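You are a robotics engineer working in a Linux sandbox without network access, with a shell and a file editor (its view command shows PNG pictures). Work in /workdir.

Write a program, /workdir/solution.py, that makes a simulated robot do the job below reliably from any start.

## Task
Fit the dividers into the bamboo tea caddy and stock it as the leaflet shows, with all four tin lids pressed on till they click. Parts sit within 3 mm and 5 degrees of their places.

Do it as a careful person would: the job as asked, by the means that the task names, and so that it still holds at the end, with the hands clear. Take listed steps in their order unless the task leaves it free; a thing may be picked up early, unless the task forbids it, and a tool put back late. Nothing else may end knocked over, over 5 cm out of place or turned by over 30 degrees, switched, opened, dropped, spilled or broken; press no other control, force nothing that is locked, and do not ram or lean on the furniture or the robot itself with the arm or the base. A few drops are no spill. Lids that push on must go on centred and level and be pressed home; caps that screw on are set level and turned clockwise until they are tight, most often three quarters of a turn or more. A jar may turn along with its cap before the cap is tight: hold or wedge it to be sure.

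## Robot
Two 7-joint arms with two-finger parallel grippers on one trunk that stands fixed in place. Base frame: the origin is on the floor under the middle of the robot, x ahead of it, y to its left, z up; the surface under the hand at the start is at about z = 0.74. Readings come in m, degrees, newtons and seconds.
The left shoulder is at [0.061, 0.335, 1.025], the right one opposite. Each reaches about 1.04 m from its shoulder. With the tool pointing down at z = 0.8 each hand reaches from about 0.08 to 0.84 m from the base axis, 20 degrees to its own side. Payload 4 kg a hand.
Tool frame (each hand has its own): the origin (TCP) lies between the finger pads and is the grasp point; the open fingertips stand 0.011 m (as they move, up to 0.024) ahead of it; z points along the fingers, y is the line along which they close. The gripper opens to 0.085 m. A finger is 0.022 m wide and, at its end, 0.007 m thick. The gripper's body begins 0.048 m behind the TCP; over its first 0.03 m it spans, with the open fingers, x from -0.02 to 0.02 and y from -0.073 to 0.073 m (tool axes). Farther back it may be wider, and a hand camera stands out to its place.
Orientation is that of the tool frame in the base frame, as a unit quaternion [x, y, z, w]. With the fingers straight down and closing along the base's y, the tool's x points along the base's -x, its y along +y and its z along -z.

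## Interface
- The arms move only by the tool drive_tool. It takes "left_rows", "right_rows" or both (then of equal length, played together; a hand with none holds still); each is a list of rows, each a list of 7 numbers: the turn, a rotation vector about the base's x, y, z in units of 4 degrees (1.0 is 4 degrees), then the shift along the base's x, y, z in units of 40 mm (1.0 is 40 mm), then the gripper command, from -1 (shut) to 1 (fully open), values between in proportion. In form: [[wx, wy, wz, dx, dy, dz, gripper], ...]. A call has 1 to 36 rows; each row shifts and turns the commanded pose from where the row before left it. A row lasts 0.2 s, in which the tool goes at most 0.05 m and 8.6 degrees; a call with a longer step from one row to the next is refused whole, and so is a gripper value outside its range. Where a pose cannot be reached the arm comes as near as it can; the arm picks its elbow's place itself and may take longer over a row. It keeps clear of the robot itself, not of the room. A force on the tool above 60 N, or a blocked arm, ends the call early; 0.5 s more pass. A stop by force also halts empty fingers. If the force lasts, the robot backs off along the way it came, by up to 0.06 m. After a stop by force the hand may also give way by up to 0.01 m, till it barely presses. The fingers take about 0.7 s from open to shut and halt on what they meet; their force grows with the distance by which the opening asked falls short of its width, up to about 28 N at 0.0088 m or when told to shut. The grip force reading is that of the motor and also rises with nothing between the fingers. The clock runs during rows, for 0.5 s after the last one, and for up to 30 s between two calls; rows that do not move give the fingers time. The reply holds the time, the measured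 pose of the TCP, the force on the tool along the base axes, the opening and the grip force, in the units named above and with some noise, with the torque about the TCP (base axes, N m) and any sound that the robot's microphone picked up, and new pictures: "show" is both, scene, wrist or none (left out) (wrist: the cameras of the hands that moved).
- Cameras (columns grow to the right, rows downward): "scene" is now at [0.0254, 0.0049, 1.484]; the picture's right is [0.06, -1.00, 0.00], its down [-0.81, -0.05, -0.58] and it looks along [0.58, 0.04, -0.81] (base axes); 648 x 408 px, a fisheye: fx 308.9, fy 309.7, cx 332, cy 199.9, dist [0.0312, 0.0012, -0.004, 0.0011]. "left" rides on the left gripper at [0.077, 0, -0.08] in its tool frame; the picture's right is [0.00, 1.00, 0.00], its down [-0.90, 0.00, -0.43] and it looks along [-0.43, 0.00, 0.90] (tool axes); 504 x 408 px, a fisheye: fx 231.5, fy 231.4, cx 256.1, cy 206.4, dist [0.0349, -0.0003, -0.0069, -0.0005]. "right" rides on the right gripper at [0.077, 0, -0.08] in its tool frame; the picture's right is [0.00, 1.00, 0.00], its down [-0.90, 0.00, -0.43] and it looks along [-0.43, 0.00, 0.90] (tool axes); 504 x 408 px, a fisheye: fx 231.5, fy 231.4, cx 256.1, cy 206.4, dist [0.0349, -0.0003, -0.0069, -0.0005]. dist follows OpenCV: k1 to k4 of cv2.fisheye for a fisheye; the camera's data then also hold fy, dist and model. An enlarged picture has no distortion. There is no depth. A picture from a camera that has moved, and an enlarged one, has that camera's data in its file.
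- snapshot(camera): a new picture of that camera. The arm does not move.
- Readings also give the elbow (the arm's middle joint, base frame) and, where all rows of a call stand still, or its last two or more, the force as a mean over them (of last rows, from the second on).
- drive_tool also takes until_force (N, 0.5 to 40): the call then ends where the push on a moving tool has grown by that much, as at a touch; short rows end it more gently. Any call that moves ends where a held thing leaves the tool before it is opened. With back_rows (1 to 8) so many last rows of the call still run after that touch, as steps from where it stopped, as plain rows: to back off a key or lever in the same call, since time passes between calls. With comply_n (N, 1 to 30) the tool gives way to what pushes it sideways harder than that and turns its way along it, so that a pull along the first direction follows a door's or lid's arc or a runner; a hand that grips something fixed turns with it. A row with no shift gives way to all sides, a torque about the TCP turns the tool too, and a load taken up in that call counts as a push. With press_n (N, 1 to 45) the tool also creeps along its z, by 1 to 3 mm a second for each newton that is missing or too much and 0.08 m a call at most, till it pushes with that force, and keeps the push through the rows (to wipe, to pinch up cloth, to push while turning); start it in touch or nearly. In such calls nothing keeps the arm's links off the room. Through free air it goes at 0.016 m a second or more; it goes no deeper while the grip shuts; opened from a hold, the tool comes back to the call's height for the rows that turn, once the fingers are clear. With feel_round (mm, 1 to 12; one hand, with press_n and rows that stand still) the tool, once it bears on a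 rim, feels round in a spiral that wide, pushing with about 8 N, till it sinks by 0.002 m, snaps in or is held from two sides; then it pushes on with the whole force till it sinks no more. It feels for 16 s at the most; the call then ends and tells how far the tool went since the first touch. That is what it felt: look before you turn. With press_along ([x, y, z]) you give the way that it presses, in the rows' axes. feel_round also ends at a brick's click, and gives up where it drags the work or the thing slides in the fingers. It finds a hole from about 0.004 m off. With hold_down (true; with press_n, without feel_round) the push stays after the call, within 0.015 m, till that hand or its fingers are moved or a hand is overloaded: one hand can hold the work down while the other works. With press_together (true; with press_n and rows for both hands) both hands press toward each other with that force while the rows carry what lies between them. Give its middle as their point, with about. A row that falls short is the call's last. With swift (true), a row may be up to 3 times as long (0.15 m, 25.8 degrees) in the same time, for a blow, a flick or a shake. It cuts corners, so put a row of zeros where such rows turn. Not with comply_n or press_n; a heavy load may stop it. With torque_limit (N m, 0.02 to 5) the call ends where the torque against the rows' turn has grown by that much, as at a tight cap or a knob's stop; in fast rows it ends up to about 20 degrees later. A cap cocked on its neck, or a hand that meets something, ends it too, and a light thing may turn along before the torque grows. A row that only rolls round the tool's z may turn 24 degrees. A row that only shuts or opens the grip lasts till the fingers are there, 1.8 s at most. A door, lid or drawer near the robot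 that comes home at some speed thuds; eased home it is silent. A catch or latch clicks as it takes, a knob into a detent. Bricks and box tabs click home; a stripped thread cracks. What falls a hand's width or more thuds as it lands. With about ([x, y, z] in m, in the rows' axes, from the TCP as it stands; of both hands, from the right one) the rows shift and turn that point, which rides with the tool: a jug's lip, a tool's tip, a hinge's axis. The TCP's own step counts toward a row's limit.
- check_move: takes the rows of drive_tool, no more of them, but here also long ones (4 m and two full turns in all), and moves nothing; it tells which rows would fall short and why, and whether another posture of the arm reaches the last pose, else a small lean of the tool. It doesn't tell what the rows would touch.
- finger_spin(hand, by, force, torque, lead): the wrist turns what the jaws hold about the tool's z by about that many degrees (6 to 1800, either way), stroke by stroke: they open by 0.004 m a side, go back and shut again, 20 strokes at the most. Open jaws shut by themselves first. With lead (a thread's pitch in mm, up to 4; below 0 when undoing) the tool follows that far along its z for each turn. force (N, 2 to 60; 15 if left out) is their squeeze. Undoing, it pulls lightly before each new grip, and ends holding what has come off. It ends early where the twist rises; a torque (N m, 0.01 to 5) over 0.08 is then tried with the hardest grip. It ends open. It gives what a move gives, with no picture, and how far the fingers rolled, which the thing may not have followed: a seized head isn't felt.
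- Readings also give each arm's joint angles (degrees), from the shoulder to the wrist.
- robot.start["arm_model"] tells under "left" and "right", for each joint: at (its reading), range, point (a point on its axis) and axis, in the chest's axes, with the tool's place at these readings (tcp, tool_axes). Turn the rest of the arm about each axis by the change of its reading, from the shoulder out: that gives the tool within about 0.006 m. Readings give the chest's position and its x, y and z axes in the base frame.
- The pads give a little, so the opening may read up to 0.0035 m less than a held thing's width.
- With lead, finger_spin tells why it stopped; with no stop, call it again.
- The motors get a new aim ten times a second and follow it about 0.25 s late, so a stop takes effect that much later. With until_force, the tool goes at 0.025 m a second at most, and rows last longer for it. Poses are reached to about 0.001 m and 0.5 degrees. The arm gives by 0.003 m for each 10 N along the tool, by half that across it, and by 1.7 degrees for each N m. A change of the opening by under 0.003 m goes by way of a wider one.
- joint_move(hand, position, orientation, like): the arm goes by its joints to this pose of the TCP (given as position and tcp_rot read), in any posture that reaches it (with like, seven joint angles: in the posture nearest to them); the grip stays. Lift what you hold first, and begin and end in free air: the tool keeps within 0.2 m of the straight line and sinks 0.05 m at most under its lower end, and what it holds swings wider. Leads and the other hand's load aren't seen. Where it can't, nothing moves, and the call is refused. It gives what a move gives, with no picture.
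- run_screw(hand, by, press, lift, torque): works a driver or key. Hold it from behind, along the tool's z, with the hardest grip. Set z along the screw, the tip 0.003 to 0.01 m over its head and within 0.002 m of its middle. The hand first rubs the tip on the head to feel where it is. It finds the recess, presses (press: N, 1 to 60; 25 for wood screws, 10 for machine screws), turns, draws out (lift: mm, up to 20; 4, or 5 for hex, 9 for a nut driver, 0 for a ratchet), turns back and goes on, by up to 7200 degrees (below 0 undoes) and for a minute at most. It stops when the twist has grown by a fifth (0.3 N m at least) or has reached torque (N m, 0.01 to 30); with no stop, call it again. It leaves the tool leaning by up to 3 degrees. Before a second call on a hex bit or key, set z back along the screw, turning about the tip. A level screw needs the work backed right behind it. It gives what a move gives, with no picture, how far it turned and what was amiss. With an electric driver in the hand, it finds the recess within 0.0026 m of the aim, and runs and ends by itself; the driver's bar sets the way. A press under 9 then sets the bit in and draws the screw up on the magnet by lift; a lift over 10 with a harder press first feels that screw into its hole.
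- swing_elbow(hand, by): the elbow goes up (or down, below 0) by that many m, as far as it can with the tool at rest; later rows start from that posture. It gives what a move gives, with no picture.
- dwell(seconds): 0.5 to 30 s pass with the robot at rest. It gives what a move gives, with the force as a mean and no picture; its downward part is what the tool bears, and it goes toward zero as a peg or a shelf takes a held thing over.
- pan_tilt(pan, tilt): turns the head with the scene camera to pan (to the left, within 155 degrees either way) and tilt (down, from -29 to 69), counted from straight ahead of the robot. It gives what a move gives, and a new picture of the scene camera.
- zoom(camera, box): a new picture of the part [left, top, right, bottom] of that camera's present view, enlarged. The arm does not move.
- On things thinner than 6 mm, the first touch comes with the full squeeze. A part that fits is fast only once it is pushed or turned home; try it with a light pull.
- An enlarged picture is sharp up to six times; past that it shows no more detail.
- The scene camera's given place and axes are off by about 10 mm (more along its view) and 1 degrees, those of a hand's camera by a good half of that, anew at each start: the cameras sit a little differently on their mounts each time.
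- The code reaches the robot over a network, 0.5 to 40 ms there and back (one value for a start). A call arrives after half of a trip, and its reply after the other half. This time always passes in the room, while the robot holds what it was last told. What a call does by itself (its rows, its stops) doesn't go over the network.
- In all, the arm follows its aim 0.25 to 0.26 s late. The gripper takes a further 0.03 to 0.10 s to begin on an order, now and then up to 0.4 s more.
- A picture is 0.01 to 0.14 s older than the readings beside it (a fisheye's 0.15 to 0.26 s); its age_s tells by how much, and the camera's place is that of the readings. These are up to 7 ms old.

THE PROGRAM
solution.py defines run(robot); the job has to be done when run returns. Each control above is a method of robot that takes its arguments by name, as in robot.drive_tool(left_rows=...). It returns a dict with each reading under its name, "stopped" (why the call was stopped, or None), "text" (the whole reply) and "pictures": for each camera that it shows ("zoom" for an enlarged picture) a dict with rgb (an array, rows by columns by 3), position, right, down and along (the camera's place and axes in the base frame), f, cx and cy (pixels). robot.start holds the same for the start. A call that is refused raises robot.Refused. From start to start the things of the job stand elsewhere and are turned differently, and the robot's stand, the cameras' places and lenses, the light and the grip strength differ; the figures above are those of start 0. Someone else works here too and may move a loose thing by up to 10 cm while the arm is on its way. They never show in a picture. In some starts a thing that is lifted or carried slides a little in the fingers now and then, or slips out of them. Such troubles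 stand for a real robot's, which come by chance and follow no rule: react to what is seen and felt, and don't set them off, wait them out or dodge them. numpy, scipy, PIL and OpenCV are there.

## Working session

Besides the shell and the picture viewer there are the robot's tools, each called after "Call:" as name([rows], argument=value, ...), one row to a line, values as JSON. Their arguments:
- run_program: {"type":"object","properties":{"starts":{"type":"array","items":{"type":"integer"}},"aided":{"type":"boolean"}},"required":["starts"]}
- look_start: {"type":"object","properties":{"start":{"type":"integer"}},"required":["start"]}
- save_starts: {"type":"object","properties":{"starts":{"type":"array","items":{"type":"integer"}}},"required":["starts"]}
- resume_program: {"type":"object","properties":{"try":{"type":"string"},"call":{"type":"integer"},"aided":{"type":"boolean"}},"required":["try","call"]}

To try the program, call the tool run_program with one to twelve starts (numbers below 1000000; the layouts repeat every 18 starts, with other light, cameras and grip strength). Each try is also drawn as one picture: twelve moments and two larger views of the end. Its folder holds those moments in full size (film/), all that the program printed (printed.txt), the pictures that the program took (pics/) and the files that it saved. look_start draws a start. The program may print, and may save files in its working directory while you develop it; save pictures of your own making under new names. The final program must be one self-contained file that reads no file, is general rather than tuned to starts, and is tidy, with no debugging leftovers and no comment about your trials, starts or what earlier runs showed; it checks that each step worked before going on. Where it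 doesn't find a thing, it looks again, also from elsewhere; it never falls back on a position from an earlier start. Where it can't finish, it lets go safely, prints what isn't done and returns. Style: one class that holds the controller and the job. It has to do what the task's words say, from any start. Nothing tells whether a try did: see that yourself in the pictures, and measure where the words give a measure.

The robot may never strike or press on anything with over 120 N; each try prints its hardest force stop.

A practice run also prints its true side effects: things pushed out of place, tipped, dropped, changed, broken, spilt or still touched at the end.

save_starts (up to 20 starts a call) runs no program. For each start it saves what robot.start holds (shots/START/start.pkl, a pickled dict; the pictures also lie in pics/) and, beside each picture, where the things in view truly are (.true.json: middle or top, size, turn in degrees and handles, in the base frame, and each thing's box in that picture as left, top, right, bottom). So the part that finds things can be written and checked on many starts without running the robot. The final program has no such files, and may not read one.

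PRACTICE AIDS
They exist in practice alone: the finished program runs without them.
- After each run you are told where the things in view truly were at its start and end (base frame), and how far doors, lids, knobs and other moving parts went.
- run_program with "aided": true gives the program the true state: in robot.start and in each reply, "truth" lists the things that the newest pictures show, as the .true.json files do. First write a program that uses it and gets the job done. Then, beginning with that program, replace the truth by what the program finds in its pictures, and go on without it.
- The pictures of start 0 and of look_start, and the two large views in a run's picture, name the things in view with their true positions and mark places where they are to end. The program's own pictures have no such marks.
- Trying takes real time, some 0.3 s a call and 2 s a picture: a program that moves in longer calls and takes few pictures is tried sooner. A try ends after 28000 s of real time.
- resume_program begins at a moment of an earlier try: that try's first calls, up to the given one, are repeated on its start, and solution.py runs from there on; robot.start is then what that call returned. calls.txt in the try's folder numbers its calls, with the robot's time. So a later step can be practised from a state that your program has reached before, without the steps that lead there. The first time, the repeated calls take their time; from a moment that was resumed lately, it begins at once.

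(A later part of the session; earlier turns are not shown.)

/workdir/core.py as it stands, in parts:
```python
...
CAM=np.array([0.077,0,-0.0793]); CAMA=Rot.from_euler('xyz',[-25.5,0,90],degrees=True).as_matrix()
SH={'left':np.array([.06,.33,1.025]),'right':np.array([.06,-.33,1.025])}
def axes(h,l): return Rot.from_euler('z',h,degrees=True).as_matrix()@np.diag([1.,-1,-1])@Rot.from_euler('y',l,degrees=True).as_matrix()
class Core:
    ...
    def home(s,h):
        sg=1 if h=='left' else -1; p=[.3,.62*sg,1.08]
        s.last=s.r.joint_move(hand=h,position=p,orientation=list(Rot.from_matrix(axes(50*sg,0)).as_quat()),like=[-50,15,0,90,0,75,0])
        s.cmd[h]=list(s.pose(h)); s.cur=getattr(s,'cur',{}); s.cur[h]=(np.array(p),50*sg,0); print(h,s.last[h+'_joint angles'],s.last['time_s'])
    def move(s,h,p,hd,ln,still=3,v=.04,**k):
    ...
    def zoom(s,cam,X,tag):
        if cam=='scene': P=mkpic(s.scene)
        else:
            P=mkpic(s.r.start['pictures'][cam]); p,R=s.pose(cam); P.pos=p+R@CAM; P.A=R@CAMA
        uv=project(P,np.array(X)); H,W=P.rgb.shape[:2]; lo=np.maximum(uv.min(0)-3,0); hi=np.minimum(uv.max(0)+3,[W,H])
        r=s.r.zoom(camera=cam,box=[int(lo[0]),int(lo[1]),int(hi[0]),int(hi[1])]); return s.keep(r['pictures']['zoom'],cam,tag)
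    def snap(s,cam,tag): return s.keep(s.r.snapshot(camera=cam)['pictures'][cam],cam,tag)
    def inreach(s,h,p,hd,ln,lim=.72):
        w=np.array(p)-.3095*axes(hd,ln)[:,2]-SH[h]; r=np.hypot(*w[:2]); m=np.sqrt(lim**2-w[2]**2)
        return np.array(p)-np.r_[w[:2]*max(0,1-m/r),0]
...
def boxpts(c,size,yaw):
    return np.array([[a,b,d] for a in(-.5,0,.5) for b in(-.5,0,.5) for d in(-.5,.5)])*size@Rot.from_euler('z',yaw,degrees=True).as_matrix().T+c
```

View /workdir/tmp/a.png

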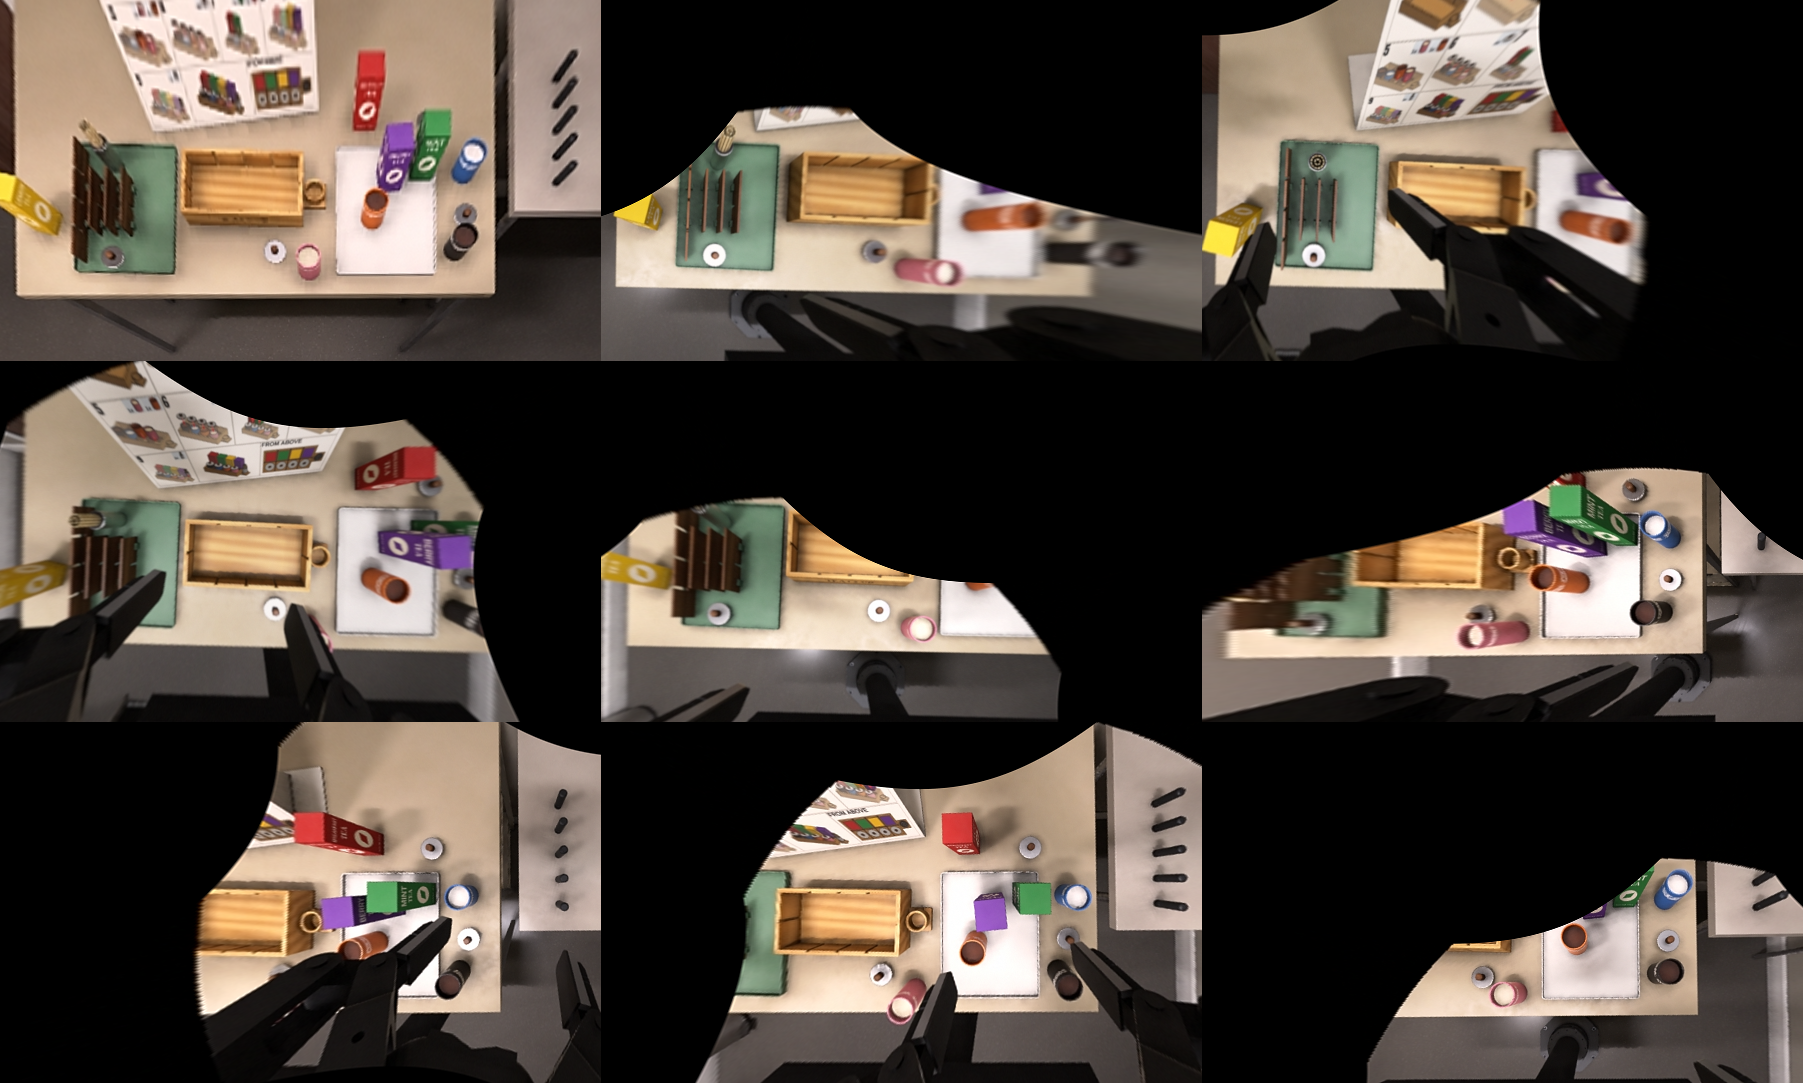

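```bash
cd /workdir; cat > solution.py <<'E'
import sys; sys.path.insert(0,'/workdir')
from core import *
class Tap:
    def __init__(s,r): s.r=r; s.seen=[]; s.start=r.start; s.Refused=r.Refused
    def __getattr__(s,n):
        def f(**k):
            o=getattr(s.r,n)(**k)
            for t in o.get('truth') or []:
                if t not in s.seen: s.seen.append(t)
            return o
        return f
def run(robot):
    robot=Tap(robot); x=Core(robot); T={t['name']:t for t in robot.start['truth']}
    x.home('left'); x.home('right')
    r=robot.pan_tilt(pan=0,tilt=48); robot.dwell(seconds=.5); x.scene=x.snap('scene','scene')
    c=T['bamboo tea caddy']; C=np.array(c['centre'])+[0,0,.02]; B=boxpts(c['centre'],np.array(c['size'])+[.03,.03,0],c['yaw'])
    x.zoom('scene',B,'scenecaddy')
    for h in('left','right'):
        sg=1 if h=='left' else -1
        az=np.degrees(np.arctan2(*(C-SH[h])[1::-1]))
        for y,xx in[(.5,.42),(.48,.74),(.16,.74),(.16,.42)]:
            x.move(h,x.inreach(h,[xx,y*sg,1.04],0,25),0,25); x.snap(h,'survey')
        for dh,ln,ds in[(-100,5,.27),(-40,20,.32),(0,35,.26),(40,0,.3),(100,10,.26)]:
            R=axes(az+dh,ln); d=R@np.array([-np.sin(.25),0,np.cos(.25)])
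            p=C-ds*d-R@CAM; p[2]=max(p[2],.94); p=x.inreach(h,p,az+dh,ln)
            x.move(h,p,az+dh,ln); x.zoom(h,B,'caddy')
        x.move(h,[.3,.62*sg,1.08],50*sg,0)
    pickle.dump(dict(log=x.log,truth=robot.seen),open('log.pkl','wb'))
E
```

```text
(no output)
```

Call:
run_program(starts=[1,2,4,5,7,9,11,13,14,15,16,17], aided=true)

```text
start 1: the program ran to its end; ended at 88 s after 44 calls; force stops 0; side effects: none; picture: runs/011_start1/film.png
truly, at the start (base frame, m): bamboo tea caddy middle [0.677, 0.02, 0.762], turned -96.0 degrees; long divider middle [0.597, 0.448, 0.766], turned 1.0 degrees; short divider middle [0.598, 0.41, 0.766], turned -89.0 degrees; short divider middle [0.599, 0.372, 0.766], turned -89.0 degrees; short divider middle [0.6, 0.334, 0.766], turned -89.0 degrees; black coffee tin middle [0.593, -0.298, 0.775], turned 158.0 degrees; blue sugar tin middle [0.688, -0.318, 0.775], turned -165.0 degrees; orange cocoa tin middle [0.491, -0.392, 0.775], turned -79.0 degrees; pink whitener tin middle [0.727, -0.527, 0.771], turned 160.0 degrees; red tea packet middle [0.518, 0.009, 0.797], turned 0.0 degrees; green tea packet middle [0.87, -0.429, 0.797], turned -79.0 degrees; yellow tea packet middle [0.686, 0.277, 0.801], turned -130.0 degrees; purple tea packet middle [0.72, -0.23, 0.801], turned -90.0 degrees; stirrer pot middle [0.812, 0.316, 0.789], turned -87.0 degrees; tin lid middle [0.499, -0.544, 0.752], turned 18.0 degrees; tin lid middle [0.484, -0.279, 0.756], turned 103.0 degrees
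truly, at the end (base frame, m): bamboo tea caddy middle [0.677, 0.02, 0.762], turned -96.0 degrees; long divider middle [0.597, 0.448, 0.766], turned 1.0 degrees; short divider middle [0.598, 0.41, 0.766], turned -89.0 degrees; short divider middle [0.599, 0.372, 0.766], turned -89.0 degrees; short divider middle [0.6, 0.334, 0.766], turned -89.0 degrees; black coffee tin middle [0.593, -0.298, 0.775], turned 158.0 degrees; blue sugar tin middle [0.688, -0.318, 0.775], turned -165.0 degrees; orange cocoa tin middle [0.491, -0.392, 0.775], turned -79.0 degrees; pink whitener tin middle [0.727, -0.527, 0.771], turned 160.0 degrees; red tea packet middle [0.518, 0.009, 0.797], turned 0.0 degrees; green tea packet middle [0.87, -0.429, 0.797], turned -79.0 degrees; yellow tea packet middle [0.686, 0.277, 0.801], turned -130.0 degrees; purple tea packet middle [0.72, -0.23, 0.801], turned -90.0 degrees; stirrer pot middle [0.812, 0.316, 0.789], turned -87.0 degrees; tin lid middle [0.499, -0.544, 0.752], turned 18.0 degrees; tin lid middle [0.484, -0.279, 0.756], turned 103.0 degrees
left [-54.2, 9.2, -4.5, 90.1, 0.9, 80.7, -0.2] 8.0
right [-53.9, 9.2, -4.0, 90.1, 0.7, 80.8, -0.2] 15.9

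start 2: the program ran to its end; ended at 89 s after 44 calls; force stops 0; side effects: none; picture: runs/011_start2/film.png
truly, at the start (base frame, m): bamboo tea caddy middle [0.698, 0.031, 0.762], turned -86.0 degrees; long divider middle [0.631, 0.472, 0.766], turned -1.0 degrees; short divider middle [0.63, 0.434, 0.766], turned -91.0 degrees; short divider middle [0.63, 0.396, 0.766], turned -91.0 degrees; short divider middle [0.63, 0.358, 0.766], turned -91.0 degrees; black coffee tin middle [0.681, -0.396, 0.775], turned -90.0 degrees; blue sugar tin middle [0.605, -0.485, 0.771], turned -152.0 degrees; orange cocoa tin middle [0.848, -0.253, 0.771], turned -82.0 degrees; pink whitener tin middle [0.496, -0.282, 0.775], turned 117.0 degrees; red tea packet middle [0.509, -0.085, 0.797], turned -108.0 degrees; green tea packet middle [0.778, -0.491, 0.797], turned 73.0 degrees; yellow tea packet middle [0.619, 0.301, 0.801], turned 148.0 degrees; purple tea packet middle [0.723, -0.219, 0.801], turned -90.0 degrees; stirrer pot middle [0.56, 0.156, 0.789], turned 14.0 degrees; tin lid middle [0.474, 0.002, 0.752], turned -108.0 degrees; tin lid middle [0.478, 0.108, 0.752], turned 12.0 degrees
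truly, at the end (base frame, m): bamboo tea caddy middle [0.698, 0.031, 0.762], turned -86.0 degrees; long divider middle [0.631, 0.472, 0.766], turned -1.0 degrees; short divider middle [0.63, 0.434, 0.766], turned -91.0 degrees; short divider middle [0.63, 0.396, 0.766], turned -91.0 degrees; short divider middle [0.63, 0.358, 0.766], turned -91.0 degrees; black coffee tin middle [0.681, -0.396, 0.775], turned -90.0 degrees; blue sugar tin middle [0.605, -0.485, 0.771], turned -152.0 degrees; orange cocoa tin middle [0.848, -0.253, 0.771], turned -82.0 degrees; pink whitener tin middle [0.496, -0.282, 0.775], turned 117.0 degrees; red tea packet middle [0.509, -0.085, 0.797], turned -108.0 degrees; green tea packet middle [0.778, -0.491, 0.797], turned 73.0 degrees; yellow tea packet middle [0.619, 0.301, 0.801], turned 148.0 degrees; purple tea packet middle [0.723, -0.219, 0.801], turned -90.0 degrees; stirrer pot middle [0.56, 0.156, 0.789], turned 14.0 degrees; tin lid middle [0.474, 0.002, 0.752], turned -108.0 degrees; tin lid middle [0.478, 0.108, 0.752], turned 12.0 degrees
left [-53.4, 9.0, -3.3, 90.3, 0.5, 80.6, 0.0] 8.6
right [-53.3, 9.3, -3.2, 90.1, 0.5, 80.8, 0.2] 16.5

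start 4: the program ran to its end; ended at 89 s after 44 calls; force stops 0; side effects: none; picture: runs/011_start4/film.png
truly, at the start (base frame, m): bamboo tea caddy middle [0.647, 0.073, 0.762], turned -92.0 degrees; long divider middle [0.601, 0.517, 0.766], turned 7.0 degrees; short divider middle [0.606, 0.48, 0.766], turned -83.0 degrees; short divider middle [0.611, 0.442, 0.766], turned -83.0 degrees; short divider middle [0.616, 0.404, 0.766], turned -83.0 degrees; black coffee tin middle [0.577, -0.349, 0.775], turned -91.0 degrees; blue sugar tin middle [0.579, -0.183, 0.775], turned -91.0 degrees; orange cocoa tin middle [0.631, -0.274, 0.775], turned -79.0 degrees; pink whitener tin middle [0.499, -0.07, 0.771], turned 2.0 degrees; red tea packet middle [0.939, -0.294, 0.797], turned 70.0 degrees; green tea packet middle [0.603, -0.445, 0.797], turned 2.0 degrees; yellow tea packet middle [0.666, 0.359, 0.801], turned -159.0 degrees; purple tea packet middle [0.788, -0.491, 0.797], turned -123.0 degrees; stirrer pot middle [0.776, 0.155, 0.789], turned -125.0 degrees; tin lid middle [0.501, -0.464, 0.752], turned -82.0 degrees; tin lid middle [0.485, -0.218, 0.755], turned 25.0 degrees
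truly, at the end (base frame, m): bamboo tea caddy middle [0.647, 0.073, 0.762], turned -92.0 degrees; long divider middle [0.601, 0.517, 0.766], turned 7.0 degrees; short divider middle [0.606, 0.48, 0.766], turned -83.0 degrees; short divider middle [0.611, 0.442, 0.766], turned -83.0 degrees; short divider middle [0.616, 0.404, 0.766], turned -83.0 degrees; black coffee tin middle [0.577, -0.349, 0.775], turned -91.0 degrees; blue sugar tin middle [0.579, -0.183, 0.775], turned -91.0 degrees; orange cocoa tin middle [0.631, -0.274, 0.775], turned -79.0 degrees; pink whitener tin middle [0.499, -0.07, 0.771], turned 2.0 degrees; red tea packet middle [0.939, -0.294, 0.797], turned 70.0 degrees; green tea packet middle [0.603, -0.445, 0.797], turned 2.0 degrees; yellow tea packet middle [0.666, 0.359, 0.801], turned -159.0 degrees; purple tea packet middle [0.788, -0.491, 0.797], turned -123.0 degrees; stirrer pot middle [0.776, 0.155, 0.789], turned -125.0 degrees; tin lid middle [0.501, -0.464, 0.752], turned -82.0 degrees; tin lid middle [0.485, -0.218, 0.755], turned 25.0 degrees
left [-55.4, 9.3, -5.6, 90.1, 0.8, 80.9, -0.3] 8.2
right [-54.3, 9.1, -4.2, 90.3, 0.6, 80.6, -0.1] 16.1

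start 5: the program ran to its end; ended at 88 s after 44 calls; force stops 0; side effects: none; picture: runs/011_start5/film.png
truly, at the start (base frame, m): bamboo tea caddy middle [0.531, -0.005, 0.762], turned -2.0 degrees; long divider middle [0.518, 0.451, 0.766], turned 1.0 degrees; short divider middle [0.519, 0.413, 0.766], turned -89.0 degrees; short divider middle [0.52, 0.375, 0.766], turned -89.0 degrees; short divider middle [0.521, 0.337, 0.766], turned -89.0 degrees; black coffee tin middle [0.385, -0.137, 0.771], turned -16.0 degrees; blue sugar tin middle [0.676, -0.148, 0.771], turned -6.0 degrees; orange cocoa tin middle [0.573, -0.139, 0.771], turned 76.0 degrees; pink whitener tin middle [0.409, -0.388, 0.775], turned 40.0 degrees; red tea packet middle [0.509, -0.354, 0.801], turned -9.0 degrees; green tea packet middle [0.749, -0.306, 0.797], turned -139.0 degrees; yellow tea packet middle [0.599, 0.269, 0.801], turned -160.0 degrees; purple tea packet middle [0.621, -0.266, 0.801], turned 85.0 degrees; stirrer pot middle [0.797, 0.312, 0.789], turned -165.0 degrees; tin lid middle [0.604, -0.489, 0.752], turned 72.0 degrees; tin lid middle [0.408, -0.237, 0.755], turned -90.0 degrees
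truly, at the end (base frame, m): bamboo tea caddy middle [0.531, -0.005, 0.762], turned -2.0 degrees; long divider middle [0.518, 0.451, 0.766], turned 1.0 degrees; short divider middle [0.519, 0.413, 0.766], turned -89.0 degrees; short divider middle [0.52, 0.375, 0.766], turned -89.0 degrees; short divider middle [0.521, 0.337, 0.766], turned -89.0 degrees; black coffee tin middle [0.385, -0.137, 0.771], turned -16.0 degrees; blue sugar tin middle [0.676, -0.148, 0.771], turned -6.0 degrees; orange cocoa tin middle [0.573, -0.139, 0.771], turned 76.0 degrees; pink whitener tin middle [0.409, -0.388, 0.775], turned 40.0 degrees; red tea packet middle [0.509, -0.354, 0.801], turned -9.0 degrees; green tea packet middle [0.749, -0.306, 0.797], turned -139.0 degrees; yellow tea packet middle [0.599, 0.269, 0.801], turned -160.0 degrees; purple tea packet middle [0.621, -0.266, 0.801], turned 85.0 degrees; stirrer pot middle [0.797, 0.312, 0.789], turned -165.0 degrees; tin lid middle [0.604, -0.489, 0.752], turned 72.0 degrees; tin lid middle [0.408, -0.237, 0.755], turned -90.0 degrees
left [-52.5, 9.2, -2.4, 90.1, 0.5, 80.8, 0.1] 7.8
right [-55.7, 9.3, -6.1, 90.1, 1.0, 80.6, -0.4] 15.6

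start 7: the program ran to its end; ended at 89 s after 44 calls; force stops 0; side effects: none; picture: runs/011_start7/film.png
truly, at the start (base frame, m): bamboo tea caddy middle [0.593, 0.052, 0.762], turned -91.0 degrees; long divider middle [0.575, 0.488, 0.766], turned 0.0 degrees; short divider middle [0.575, 0.45, 0.766], turned -90.0 degrees; short divider middle [0.575, 0.412, 0.766], turned -90.0 degrees; short divider middle [0.575, 0.374, 0.766], turned -90.0 degrees; black coffee tin middle [0.461, -0.216, 0.775], turned -94.0 degrees; blue sugar tin middle [0.695, -0.178, 0.775], turned 86.0 degrees; orange cocoa tin middle [0.564, -0.23, 0.775], turned -23.0 degrees; pink whitener tin middle [0.682, -0.46, 0.771], turned -1.0 degrees; red tea packet middle [0.635, -0.333, 0.801], turned -4.0 degrees; green tea packet middle [0.842, -0.333, 0.797], turned 19.0 degrees; yellow tea packet middle [0.522, 0.603, 0.797], turned -157.0 degrees; purple tea packet middle [0.838, -0.215, 0.797], turned -110.0 degrees; stirrer pot middle [0.43, 0.188, 0.789], turned -174.0 degrees; tin lid middle [0.56, -0.446, 0.752], turned 17.0 degrees; tin lid middle [0.414, -0.092, 0.752], turned 97.0 degrees
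truly, at the end (base frame, m): bamboo tea caddy middle [0.593, 0.052, 0.762], turned -91.0 degrees; long divider middle [0.575, 0.488, 0.766], turned 0.0 degrees; short divider middle [0.575, 0.45, 0.766], turned -90.0 degrees; short divider middle [0.575, 0.412, 0.766], turned -90.0 degrees; short divider middle [0.575, 0.374, 0.766], turned -90.0 degrees; black coffee tin middle [0.461, -0.216, 0.775], turned -94.0 degrees; blue sugar tin middle [0.695, -0.178, 0.775], turned 86.0 degrees; orange cocoa tin middle [0.564, -0.23, 0.775], turned -23.0 degrees; pink whitener tin middle [0.682, -0.46, 0.771], turned -1.0 degrees; red tea packet middle [0.635, -0.333, 0.801], turned -4.0 degrees; green tea packet middle [0.842, -0.333, 0.797], turned 19.0 degrees; yellow tea packet middle [0.522, 0.603, 0.797], turned -157.0 degrees; purple tea packet middle [0.838, -0.215, 0.797], turned -110.0 degrees; stirrer pot middle [0.43, 0.188, 0.789], turned -174.0 degrees; tin lid middle [0.56, -0.446, 0.752], turned 17.0 degrees; tin lid middle [0.414, -0.092, 0.752], turned 97.0 degrees
left [-54.4, 9.1, -4.5, 90.2, 0.6, 80.6, 0.2] 8.3
right [-51.0, 9.1, -0.2, 90.2, -0.2, 80.8, 0.7] 16.1

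start 9: the program ran to its end; ended at 88 s after 44 calls; force stops 0; side effects: none; picture: runs/011_start9/film.png
truly, at the start (base frame, m): bamboo tea caddy middle [0.47, 0.048, 0.762], turned 167.0 degrees; long divider middle [0.475, 0.438, 0.766], turned 0.0 degrees; short divider middle [0.475, 0.4, 0.766], turned -90.0 degrees; short divider middle [0.475, 0.362, 0.766], turned -90.0 degrees; short divider middle [0.475, 0.324, 0.766], turned -90.0 degrees; black coffee tin middle [0.4, -0.529, 0.771], turned 40.0 degrees; blue sugar tin middle [0.487, -0.127, 0.771], turned -17.0 degrees; orange cocoa tin middle [0.447, -0.279, 0.775], turned -86.0 degrees; pink whitener tin middle [0.311, -0.152, 0.771], turned -53.0 degrees; red tea packet middle [0.423, -0.392, 0.801], turned 92.0 degrees; green tea packet middle [0.76, -0.349, 0.797], turned -62.0 degrees; yellow tea packet middle [0.593, 0.257, 0.801], turned -90.0 degrees; purple tea packet middle [0.591, -0.526, 0.797], turned 179.0 degrees; stirrer pot middle [0.794, 0.359, 0.789], turned -85.0 degrees; tin lid middle [0.346, -0.318, 0.756], turned -177.0 degrees; tin lid middle [0.358, -0.237, 0.755], turned -90.0 degrees
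truly, at the end (base frame, m): bamboo tea caddy middle [0.47, 0.048, 0.762], turned 167.0 degrees; long divider middle [0.475, 0.438, 0.766], turned 0.0 degrees; short divider middle [0.475, 0.4, 0.766], turned -90.0 degrees; short divider middle [0.475, 0.362, 0.766], turned -90.0 degrees; short divider middle [0.475, 0.324, 0.766], turned -90.0 degrees; black coffee tin middle [0.4, -0.529, 0.771], turned 40.0 degrees; blue sugar tin middle [0.487, -0.127, 0.771], turned -17.0 degrees; orange cocoa tin middle [0.447, -0.279, 0.775], turned -86.0 degrees; pink whitener tin middle [0.311, -0.152, 0.771], turned -53.0 degrees; red tea packet middle [0.423, -0.392, 0.801], turned 92.0 degrees; green tea packet middle [0.76, -0.349, 0.797], turned -62.0 degrees; yellow tea packet middle [0.593, 0.257, 0.801], turned -90.0 degrees; purple tea packet middle [0.591, -0.526, 0.797], turned 179.0 degrees; stirrer pot middle [0.794, 0.359, 0.789], turned -85.0 degrees; tin lid middle [0.346, -0.318, 0.756], turned -177.0 degrees; tin lid middle [0.358, -0.237, 0.755], turned -90.0 degrees
left [-55.3, 9.4, -5.7, 89.9, 1.0, 81.0, -0.4] 8.2
right [-51.2, 9.0, -0.6, 90.4, 0.1, 80.5, 0.5] 16.1

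start 11: the program ran to its end; ended at 88 s after 44 calls; force stops 0; side effects: none; picture: runs/011_start11/film.png
truly, at the start (base frame, m): bamboo tea caddy middle [0.502, -0.001, 0.762], turned -91.0 degrees; long divider middle [0.446, 0.446, 0.766], turned 0.0 degrees; short divider middle [0.446, 0.408, 0.766], turned -90.0 degrees; short divider middle [0.445, 0.37, 0.766], turned -90.0 degrees; short divider middle [0.445, 0.332, 0.766], turned -90.0 degrees; black coffee tin middle [0.769, -0.36, 0.771], turned 77.0 degrees; blue sugar tin middle [0.343, -0.061, 0.771], turned -46.0 degrees; orange cocoa tin middle [0.437, -0.281, 0.775], turned -113.0 degrees; pink whitener tin middle [0.674, -0.527, 0.771], turned -47.0 degrees; red tea packet middle [0.43, -0.396, 0.801], turned -7.0 degrees; green tea packet middle [0.515, -0.387, 0.801], turned 161.0 degrees; yellow tea packet middle [0.326, 0.363, 0.801], turned -105.0 degrees; purple tea packet middle [0.557, -0.238, 0.801], turned 50.0 degrees; stirrer pot middle [0.625, 0.145, 0.789], turned 83.0 degrees; tin lid middle [0.347, -0.313, 0.755], turned 102.0 degrees; tin lid middle [0.358, -0.237, 0.755], turned -90.0 degrees
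truly, at the end (base frame, m): bamboo tea caddy middle [0.502, -0.001, 0.762], turned -91.0 degrees; long divider middle [0.446, 0.446, 0.766], turned 0.0 degrees; short divider middle [0.446, 0.408, 0.766], turned -90.0 degrees; short divider middle [0.445, 0.37, 0.766], turned -90.0 degrees; short divider middle [0.445, 0.332, 0.766], turned -90.0 degrees; black coffee tin middle [0.769, -0.36, 0.771], turned 77.0 degrees; blue sugar tin middle [0.343, -0.061, 0.771], turned -46.0 degrees; orange cocoa tin middle [0.437, -0.281, 0.775], turned -113.0 degrees; pink whitener tin middle [0.674, -0.527, 0.771], turned -47.0 degrees; red tea packet middle [0.43, -0.396, 0.801], turned -7.0 degrees; green tea packet middle [0.515, -0.387, 0.801], turned 161.0 degrees; yellow tea packet middle [0.326, 0.363, 0.801], turned -105.0 degrees; purple tea packet middle [0.557, -0.238, 0.801], turned 50.0 degrees; stirrer pot middle [0.625, 0.145, 0.789], turned 83.0 degrees; tin lid middle [0.347, -0.313, 0.755], turned 102.0 degrees; tin lid middle [0.358, -0.237, 0.755], turned -90.0 degrees
left [-53.3, 9.3, -3.4, 90.1, 0.7, 80.8, -0.3] 8.1
right [-57.2, 9.4, -7.7, 89.9, 1.1, 80.7, -0.8] 15.8

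start 13: the program ran to its end; ended at 88 s after 44 calls; force stops 0; side effects: none; picture: runs/011_start13/film.png
truly, at the start (base frame, m): bamboo tea caddy middle [0.568, 0.004, 0.762], turned -92.0 degrees; long divider middle [0.553, 0.463, 0.766], turned 0.0 degrees; short divider middle [0.553, 0.425, 0.766], turned -90.0 degrees; short divider middle [0.553, 0.387, 0.766], turned -90.0 degrees; short divider middle [0.553, 0.349, 0.766], turned -90.0 degrees; black coffee tin middle [0.523, -0.365, 0.775], turned -139.0 degrees; blue sugar tin middle [0.386, -0.031, 0.771], turned 69.0 degrees; orange cocoa tin middle [0.529, -0.27, 0.775], turned 21.0 degrees; pink whitener tin middle [0.721, -0.517, 0.771], turned 147.0 degrees; red tea packet middle [0.63, -0.32, 0.801], turned -90.0 degrees; green tea packet middle [0.863, -0.274, 0.797], turned 21.0 degrees; yellow tea packet middle [0.671, 0.282, 0.801], turned -90.0 degrees; purple tea packet middle [0.43, -0.315, 0.801], turned 91.0 degrees; stirrer pot middle [0.412, 0.186, 0.789], turned -93.0 degrees; tin lid middle [0.5, -0.531, 0.752], turned 31.0 degrees; tin lid middle [0.408, -0.237, 0.755], turned -90.0 degrees
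truly, at the end (base frame, m): bamboo tea caddy middle [0.568, 0.004, 0.762], turned -92.0 degrees; long divider middle [0.553, 0.463, 0.766], turned 0.0 degrees; short divider middle [0.553, 0.425, 0.766], turned -90.0 degrees; short divider middle [0.553, 0.387, 0.766], turned -90.0 degrees; short divider middle [0.553, 0.349, 0.766], turned -90.0 degrees; black coffee tin middle [0.523, -0.365, 0.775], turned -139.0 degrees; blue sugar tin middle [0.386, -0.031, 0.771], turned 69.0 degrees; orange cocoa tin middle [0.529, -0.27, 0.775], turned 21.0 degrees; pink whitener tin middle [0.721, -0.517, 0.771], turned 147.0 degrees; red tea packet middle [0.63, -0.32, 0.801], turned -90.0 degrees; green tea packet middle [0.863, -0.274, 0.797], turned 21.0 degrees; yellow tea packet middle [0.671, 0.282, 0.801], turned -90.0 degrees; purple tea packet middle [0.43, -0.315, 0.801], turned 91.0 degrees; stirrer pot middle [0.412, 0.186, 0.789], turned -93.0 degrees; tin lid middle [0.5, -0.531, 0.752], turned 31.0 degrees; tin lid middle [0.408, -0.237, 0.755], turned -90.0 degrees
left [-51.7, 9.2, -1.1, 90.0, 0.0, 80.9, 0.8] 7.9
right [-51.3, 9.1, -0.9, 90.2, 0.2, 80.7, 0.4] 15.8

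start 14: the program ran to its end; ended at 88 s after 44 calls; force stops 0; side effects: none; picture: runs/011_start14/film.png
truly, at the start (base frame, m): bamboo tea caddy middle [0.525, 0.119, 0.762], turned -176.0 degrees; long divider middle [0.521, 0.557, 0.766], turned 5.0 degrees; short divider middle [0.524, 0.519, 0.766], turned -85.0 degrees; short divider middle [0.527, 0.481, 0.766], turned -85.0 degrees; short divider middle [0.531, 0.443, 0.766], turned -85.0 degrees; black coffee tin middle [0.72, -0.189, 0.771], turned -35.0 degrees; blue sugar tin middle [0.666, -0.422, 0.771], turned -3.0 degrees; orange cocoa tin middle [0.522, -0.04, 0.771], turned 56.0 degrees; pink whitener tin middle [0.456, -0.412, 0.771], turned -165.0 degrees; red tea packet middle [0.581, -0.177, 0.801], turned -176.0 degrees; green tea packet middle [0.498, -0.195, 0.801], turned -100.0 degrees; yellow tea packet middle [0.498, 0.259, 0.797], turned 1.0 degrees; purple tea packet middle [0.67, -0.057, 0.797], turned -84.0 degrees; stirrer pot middle [0.525, 0.397, 0.793], turned 120.0 degrees; tin lid middle [0.436, -0.304, 0.755], turned 179.0 degrees; tin lid middle [0.403, -0.022, 0.752], turned 73.0 degrees
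truly, at the end (base frame, m): bamboo tea caddy middle [0.525, 0.119, 0.762], turned -176.0 degrees; long divider middle [0.521, 0.557, 0.766], turned 5.0 degrees; short divider middle [0.524, 0.519, 0.766], turned -85.0 degrees; short divider middle [0.527, 0.481, 0.766], turned -85.0 degrees; short divider middle [0.531, 0.443, 0.766], turned -85.0 degrees; black coffee tin middle [0.72, -0.189, 0.771], turned -35.0 degrees; blue sugar tin middle [0.666, -0.422, 0.771], turned -3.0 degrees; orange cocoa tin middle [0.522, -0.04, 0.771], turned 56.0 degrees; pink whitener tin middle [0.456, -0.412, 0.771], turned -165.0 degrees; red tea packet middle [0.581, -0.177, 0.801], turned -176.0 degrees; green tea packet middle [0.498, -0.195, 0.801], turned -100.0 degrees; yellow tea packet middle [0.498, 0.259, 0.797], turned 1.0 degrees; purple tea packet middle [0.67, -0.057, 0.797], turned -84.0 degrees; stirrer pot middle [0.525, 0.397, 0.793], turned 120.0 degrees; tin lid middle [0.436, -0.304, 0.755], turned 179.0 degrees; tin lid middle [0.403, -0.022, 0.752], turned 73.0 degrees
left [-51.1, 9.0, -0.5, 90.3, 0.0, 80.6, 0.7] 8.7
right [-52.1, 9.1, -2.0, 90.2, 0.5, 80.7, 0.3] 16.5

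start 15: the program ran to its end; ended at 89 s after 44 calls; force stops 0; side effects: none; picture: runs/011_start15/film.png
truly, at the start (base frame, m): bamboo tea caddy middle [0.66, 0.06, 0.762], turned -90.0 degrees; long divider middle [0.639, 0.519, 0.766], turned -3.0 degrees; short divider middle [0.637, 0.481, 0.766], turned -93.0 degrees; short divider middle [0.635, 0.443, 0.766], turned -93.0 degrees; short divider middle [0.633, 0.405, 0.766], turned -93.0 degrees; black coffee tin middle [0.741, -0.356, 0.775], turned 26.0 degrees; blue sugar tin middle [0.82, -0.209, 0.771], turned 140.0 degrees; orange cocoa tin middle [0.545, -0.465, 0.771], turned 94.0 degrees; pink whitener tin middle [0.638, -0.488, 0.771], turned -100.0 degrees; red tea packet middle [0.704, -0.262, 0.801], turned -173.0 degrees; green tea packet middle [0.515, -0.342, 0.801], turned 163.0 degrees; yellow tea packet middle [0.673, 0.338, 0.801], turned -87.0 degrees; purple tea packet middle [0.783, 0.082, 0.797], turned 88.0 degrees; stirrer pot middle [0.591, 0.323, 0.793], turned 144.0 degrees; tin lid middle [0.5, -0.195, 0.756], turned 173.0 degrees; tin lid middle [0.487, -0.051, 0.752], turned 132.0 degrees
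truly, at the end (base frame, m): bamboo tea caddy middle [0.66, 0.06, 0.762], turned -90.0 degrees; long divider middle [0.639, 0.519, 0.766], turned -3.0 degrees; short divider middle [0.637, 0.481, 0.766], turned -93.0 degrees; short divider middle [0.635, 0.443, 0.766], turned -93.0 degrees; short divider middle [0.633, 0.405, 0.766], turned -93.0 degrees; black coffee tin middle [0.741, -0.356, 0.775], turned 26.0 degrees; blue sugar tin middle [0.82, -0.209, 0.771], turned 140.0 degrees; orange cocoa tin middle [0.545, -0.465, 0.771], turned 94.0 degrees; pink whitener tin middle [0.638, -0.488, 0.771], turned -100.0 degrees; red tea packet middle [0.704, -0.262, 0.801], turned -173.0 degrees; green tea packet middle [0.515, -0.342, 0.801], turned 163.0 degrees; yellow tea packet middle [0.673, 0.338, 0.801], turned -87.0 degrees; purple tea packet middle [0.783, 0.082, 0.797], turned 88.0 degrees; stirrer pot middle [0.591, 0.323, 0.793], turned 144.0 degrees; tin lid middle [0.5, -0.195, 0.756], turned 173.0 degrees; tin lid middle [0.487, -0.051, 0.752], turned 132.0 degrees
left [-56.4, 9.1, -7.1, 90.3, 1.3, 80.4, -0.7] 8.1
right [-51.0, 9.2, -0.5, 90.1, 0.0, 80.8, 0.8] 16.0

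start 16: the program ran to its end; ended at 89 s after 44 calls; force stops 0; side effects: none; picture: runs/011_start16/film.png
truly, at the start (base frame, m): bamboo tea caddy middle [0.59, -0.038, 0.762], turned -93.0 degrees; long divider middle [0.575, 0.388, 0.766], turned 0.0 degrees; short divider middle [0.575, 0.35, 0.766], turned -90.0 degrees; short divider middle [0.575, 0.312, 0.766], turned -90.0 degrees; short divider middle [0.575, 0.274, 0.766], turned -90.0 degrees; black coffee tin middle [0.488, -0.541, 0.771], turned 8.0 degrees; blue sugar tin middle [0.598, -0.462, 0.775], turned 90.0 degrees; orange cocoa tin middle [0.592, -0.379, 0.775], turned 66.0 degrees; pink whitener tin middle [0.726, -0.557, 0.771], turned -160.0 degrees; red tea packet middle [0.807, -0.416, 0.797], turned 166.0 degrees; green tea packet middle [0.688, -0.392, 0.801], turned -180.0 degrees; yellow tea packet middle [0.648, 0.217, 0.801], turned -157.0 degrees; purple tea packet middle [0.68, -0.283, 0.801], turned -90.0 degrees; stirrer pot middle [0.701, 0.444, 0.789], turned 15.0 degrees; tin lid middle [0.551, -0.284, 0.755], turned -165.0 degrees; tin lid middle [0.448, -0.18, 0.752], turned 97.0 degrees
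truly, at the end (base frame, m): bamboo tea caddy middle [0.59, -0.038, 0.762], turned -93.0 degrees; long divider middle [0.575, 0.388, 0.766], turned 0.0 degrees; short divider middle [0.575, 0.35, 0.766], turned -90.0 degrees; short divider middle [0.575, 0.312, 0.766], turned -90.0 degrees; short divider middle [0.575, 0.274, 0.766], turned -90.0 degrees; black coffee tin middle [0.488, -0.541, 0.771], turned 8.0 degrees; blue sugar tin middle [0.598, -0.462, 0.775], turned 90.0 degrees; orange cocoa tin middle [0.592, -0.379, 0.775], turned 66.0 degrees; pink whitener tin middle [0.726, -0.557, 0.771], turned -160.0 degrees; red tea packet middle [0.807, -0.416, 0.797], turned 166.0 degrees; green tea packet middle [0.688, -0.392, 0.801], turned -180.0 degrees; yellow tea packet middle [0.648, 0.217, 0.801], turned -157.0 degrees; purple tea packet middle [0.68, -0.283, 0.801], turned -90.0 degrees; stirrer pot middle [0.701, 0.444, 0.789], turned 15.0 degrees; tin lid middle [0.551, -0.284, 0.755], turned -165.0 degrees; tin lid middle [0.448, -0.18, 0.752], turned 97.0 degrees
left [-53.2, 9.3, -3.0, 90.1, 0.4, 80.8, 0.4] 7.8
right [-56.6, 9.3, -7.1, 90.0, 1.1, 80.8, -0.6] 15.6

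start 17: the program ran to its end; ended at 88 s after 44 calls; force stops 0; side effects: none; picture: runs/011_start17/film.png
truly, at the start (base frame, m): bamboo tea caddy middle [0.699, 0.062, 0.762], turned -88.0 degrees; long divider middle [0.649, 0.518, 0.766], turned 4.0 degrees; short divider middle [0.652, 0.48, 0.766], turned -86.0 degrees; short divider middle [0.655, 0.442, 0.766], turned -86.0 degrees; short divider middle [0.658, 0.404, 0.766], turned -86.0 degrees; black coffee tin middle [0.605, -0.483, 0.771], turned -164.0 degrees; blue sugar tin middle [0.956, -0.231, 0.771], turned -154.0 degrees; orange cocoa tin middle [0.553, -0.04, 0.771], turned -132.0 degrees; pink whitener tin middle [0.552, -0.278, 0.775], turned 10.0 degrees; red tea packet middle [0.777, -0.435, 0.797], turned -62.0 degrees; green tea packet middle [0.663, -0.323, 0.801], turned 28.0 degrees; yellow tea packet middle [0.698, 0.34, 0.801], turned 121.0 degrees; purple tea packet middle [0.777, -0.246, 0.801], turned 81.0 degrees; stirrer pot middle [0.824, 0.017, 0.789], turned -97.0 degrees; tin lid middle [0.551, -0.202, 0.755], turned -90.0 degrees; tin lid middle [0.693, -0.457, 0.752], turned 90.0 degrees
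truly, at the end (base frame, m): bamboo tea caddy middle [0.699, 0.062, 0.762], turned -88.0 degrees; long divider middle [0.649, 0.518, 0.766], turned 4.0 degrees; short divider middle [0.652, 0.48, 0.766], turned -86.0 degrees; short divider middle [0.655, 0.442, 0.766], turned -86.0 degrees; short divider middle [0.658, 0.404, 0.766], turned -86.0 degrees; black coffee tin middle [0.605, -0.483, 0.771], turned -164.0 degrees; blue sugar tin middle [0.956, -0.231, 0.771], turned -154.0 degrees; orange cocoa tin middle [0.553, -0.04, 0.771], turned -132.0 degrees; pink whitener tin middle [0.552, -0.278, 0.775], turned 10.0 degrees; red tea packet middle [0.777, -0.435, 0.797], turned -62.0 degrees; green tea packet middle [0.663, -0.323, 0.801], turned 28.0 degrees; yellow tea packet middle [0.698, 0.34, 0.801], turned 121.0 degrees; purple tea packet middle [0.777, -0.246, 0.801], turned 81.0 degrees; stirrer pot middle [0.824, 0.017, 0.789], turned -97.0 degrees; tin lid middle [0.551, -0.202, 0.755], turned -90.0 degrees; tin lid middle [0.693, -0.457, 0.752], turned 90.0 degrees
left [-54.6, 9.3, -4.8, 90.0, 0.8, 80.7, -0.1] 7.7
right [-51.0, 9.1, -0.4, 90.2, 0.1, 80.8, 0.8] 15.8
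```

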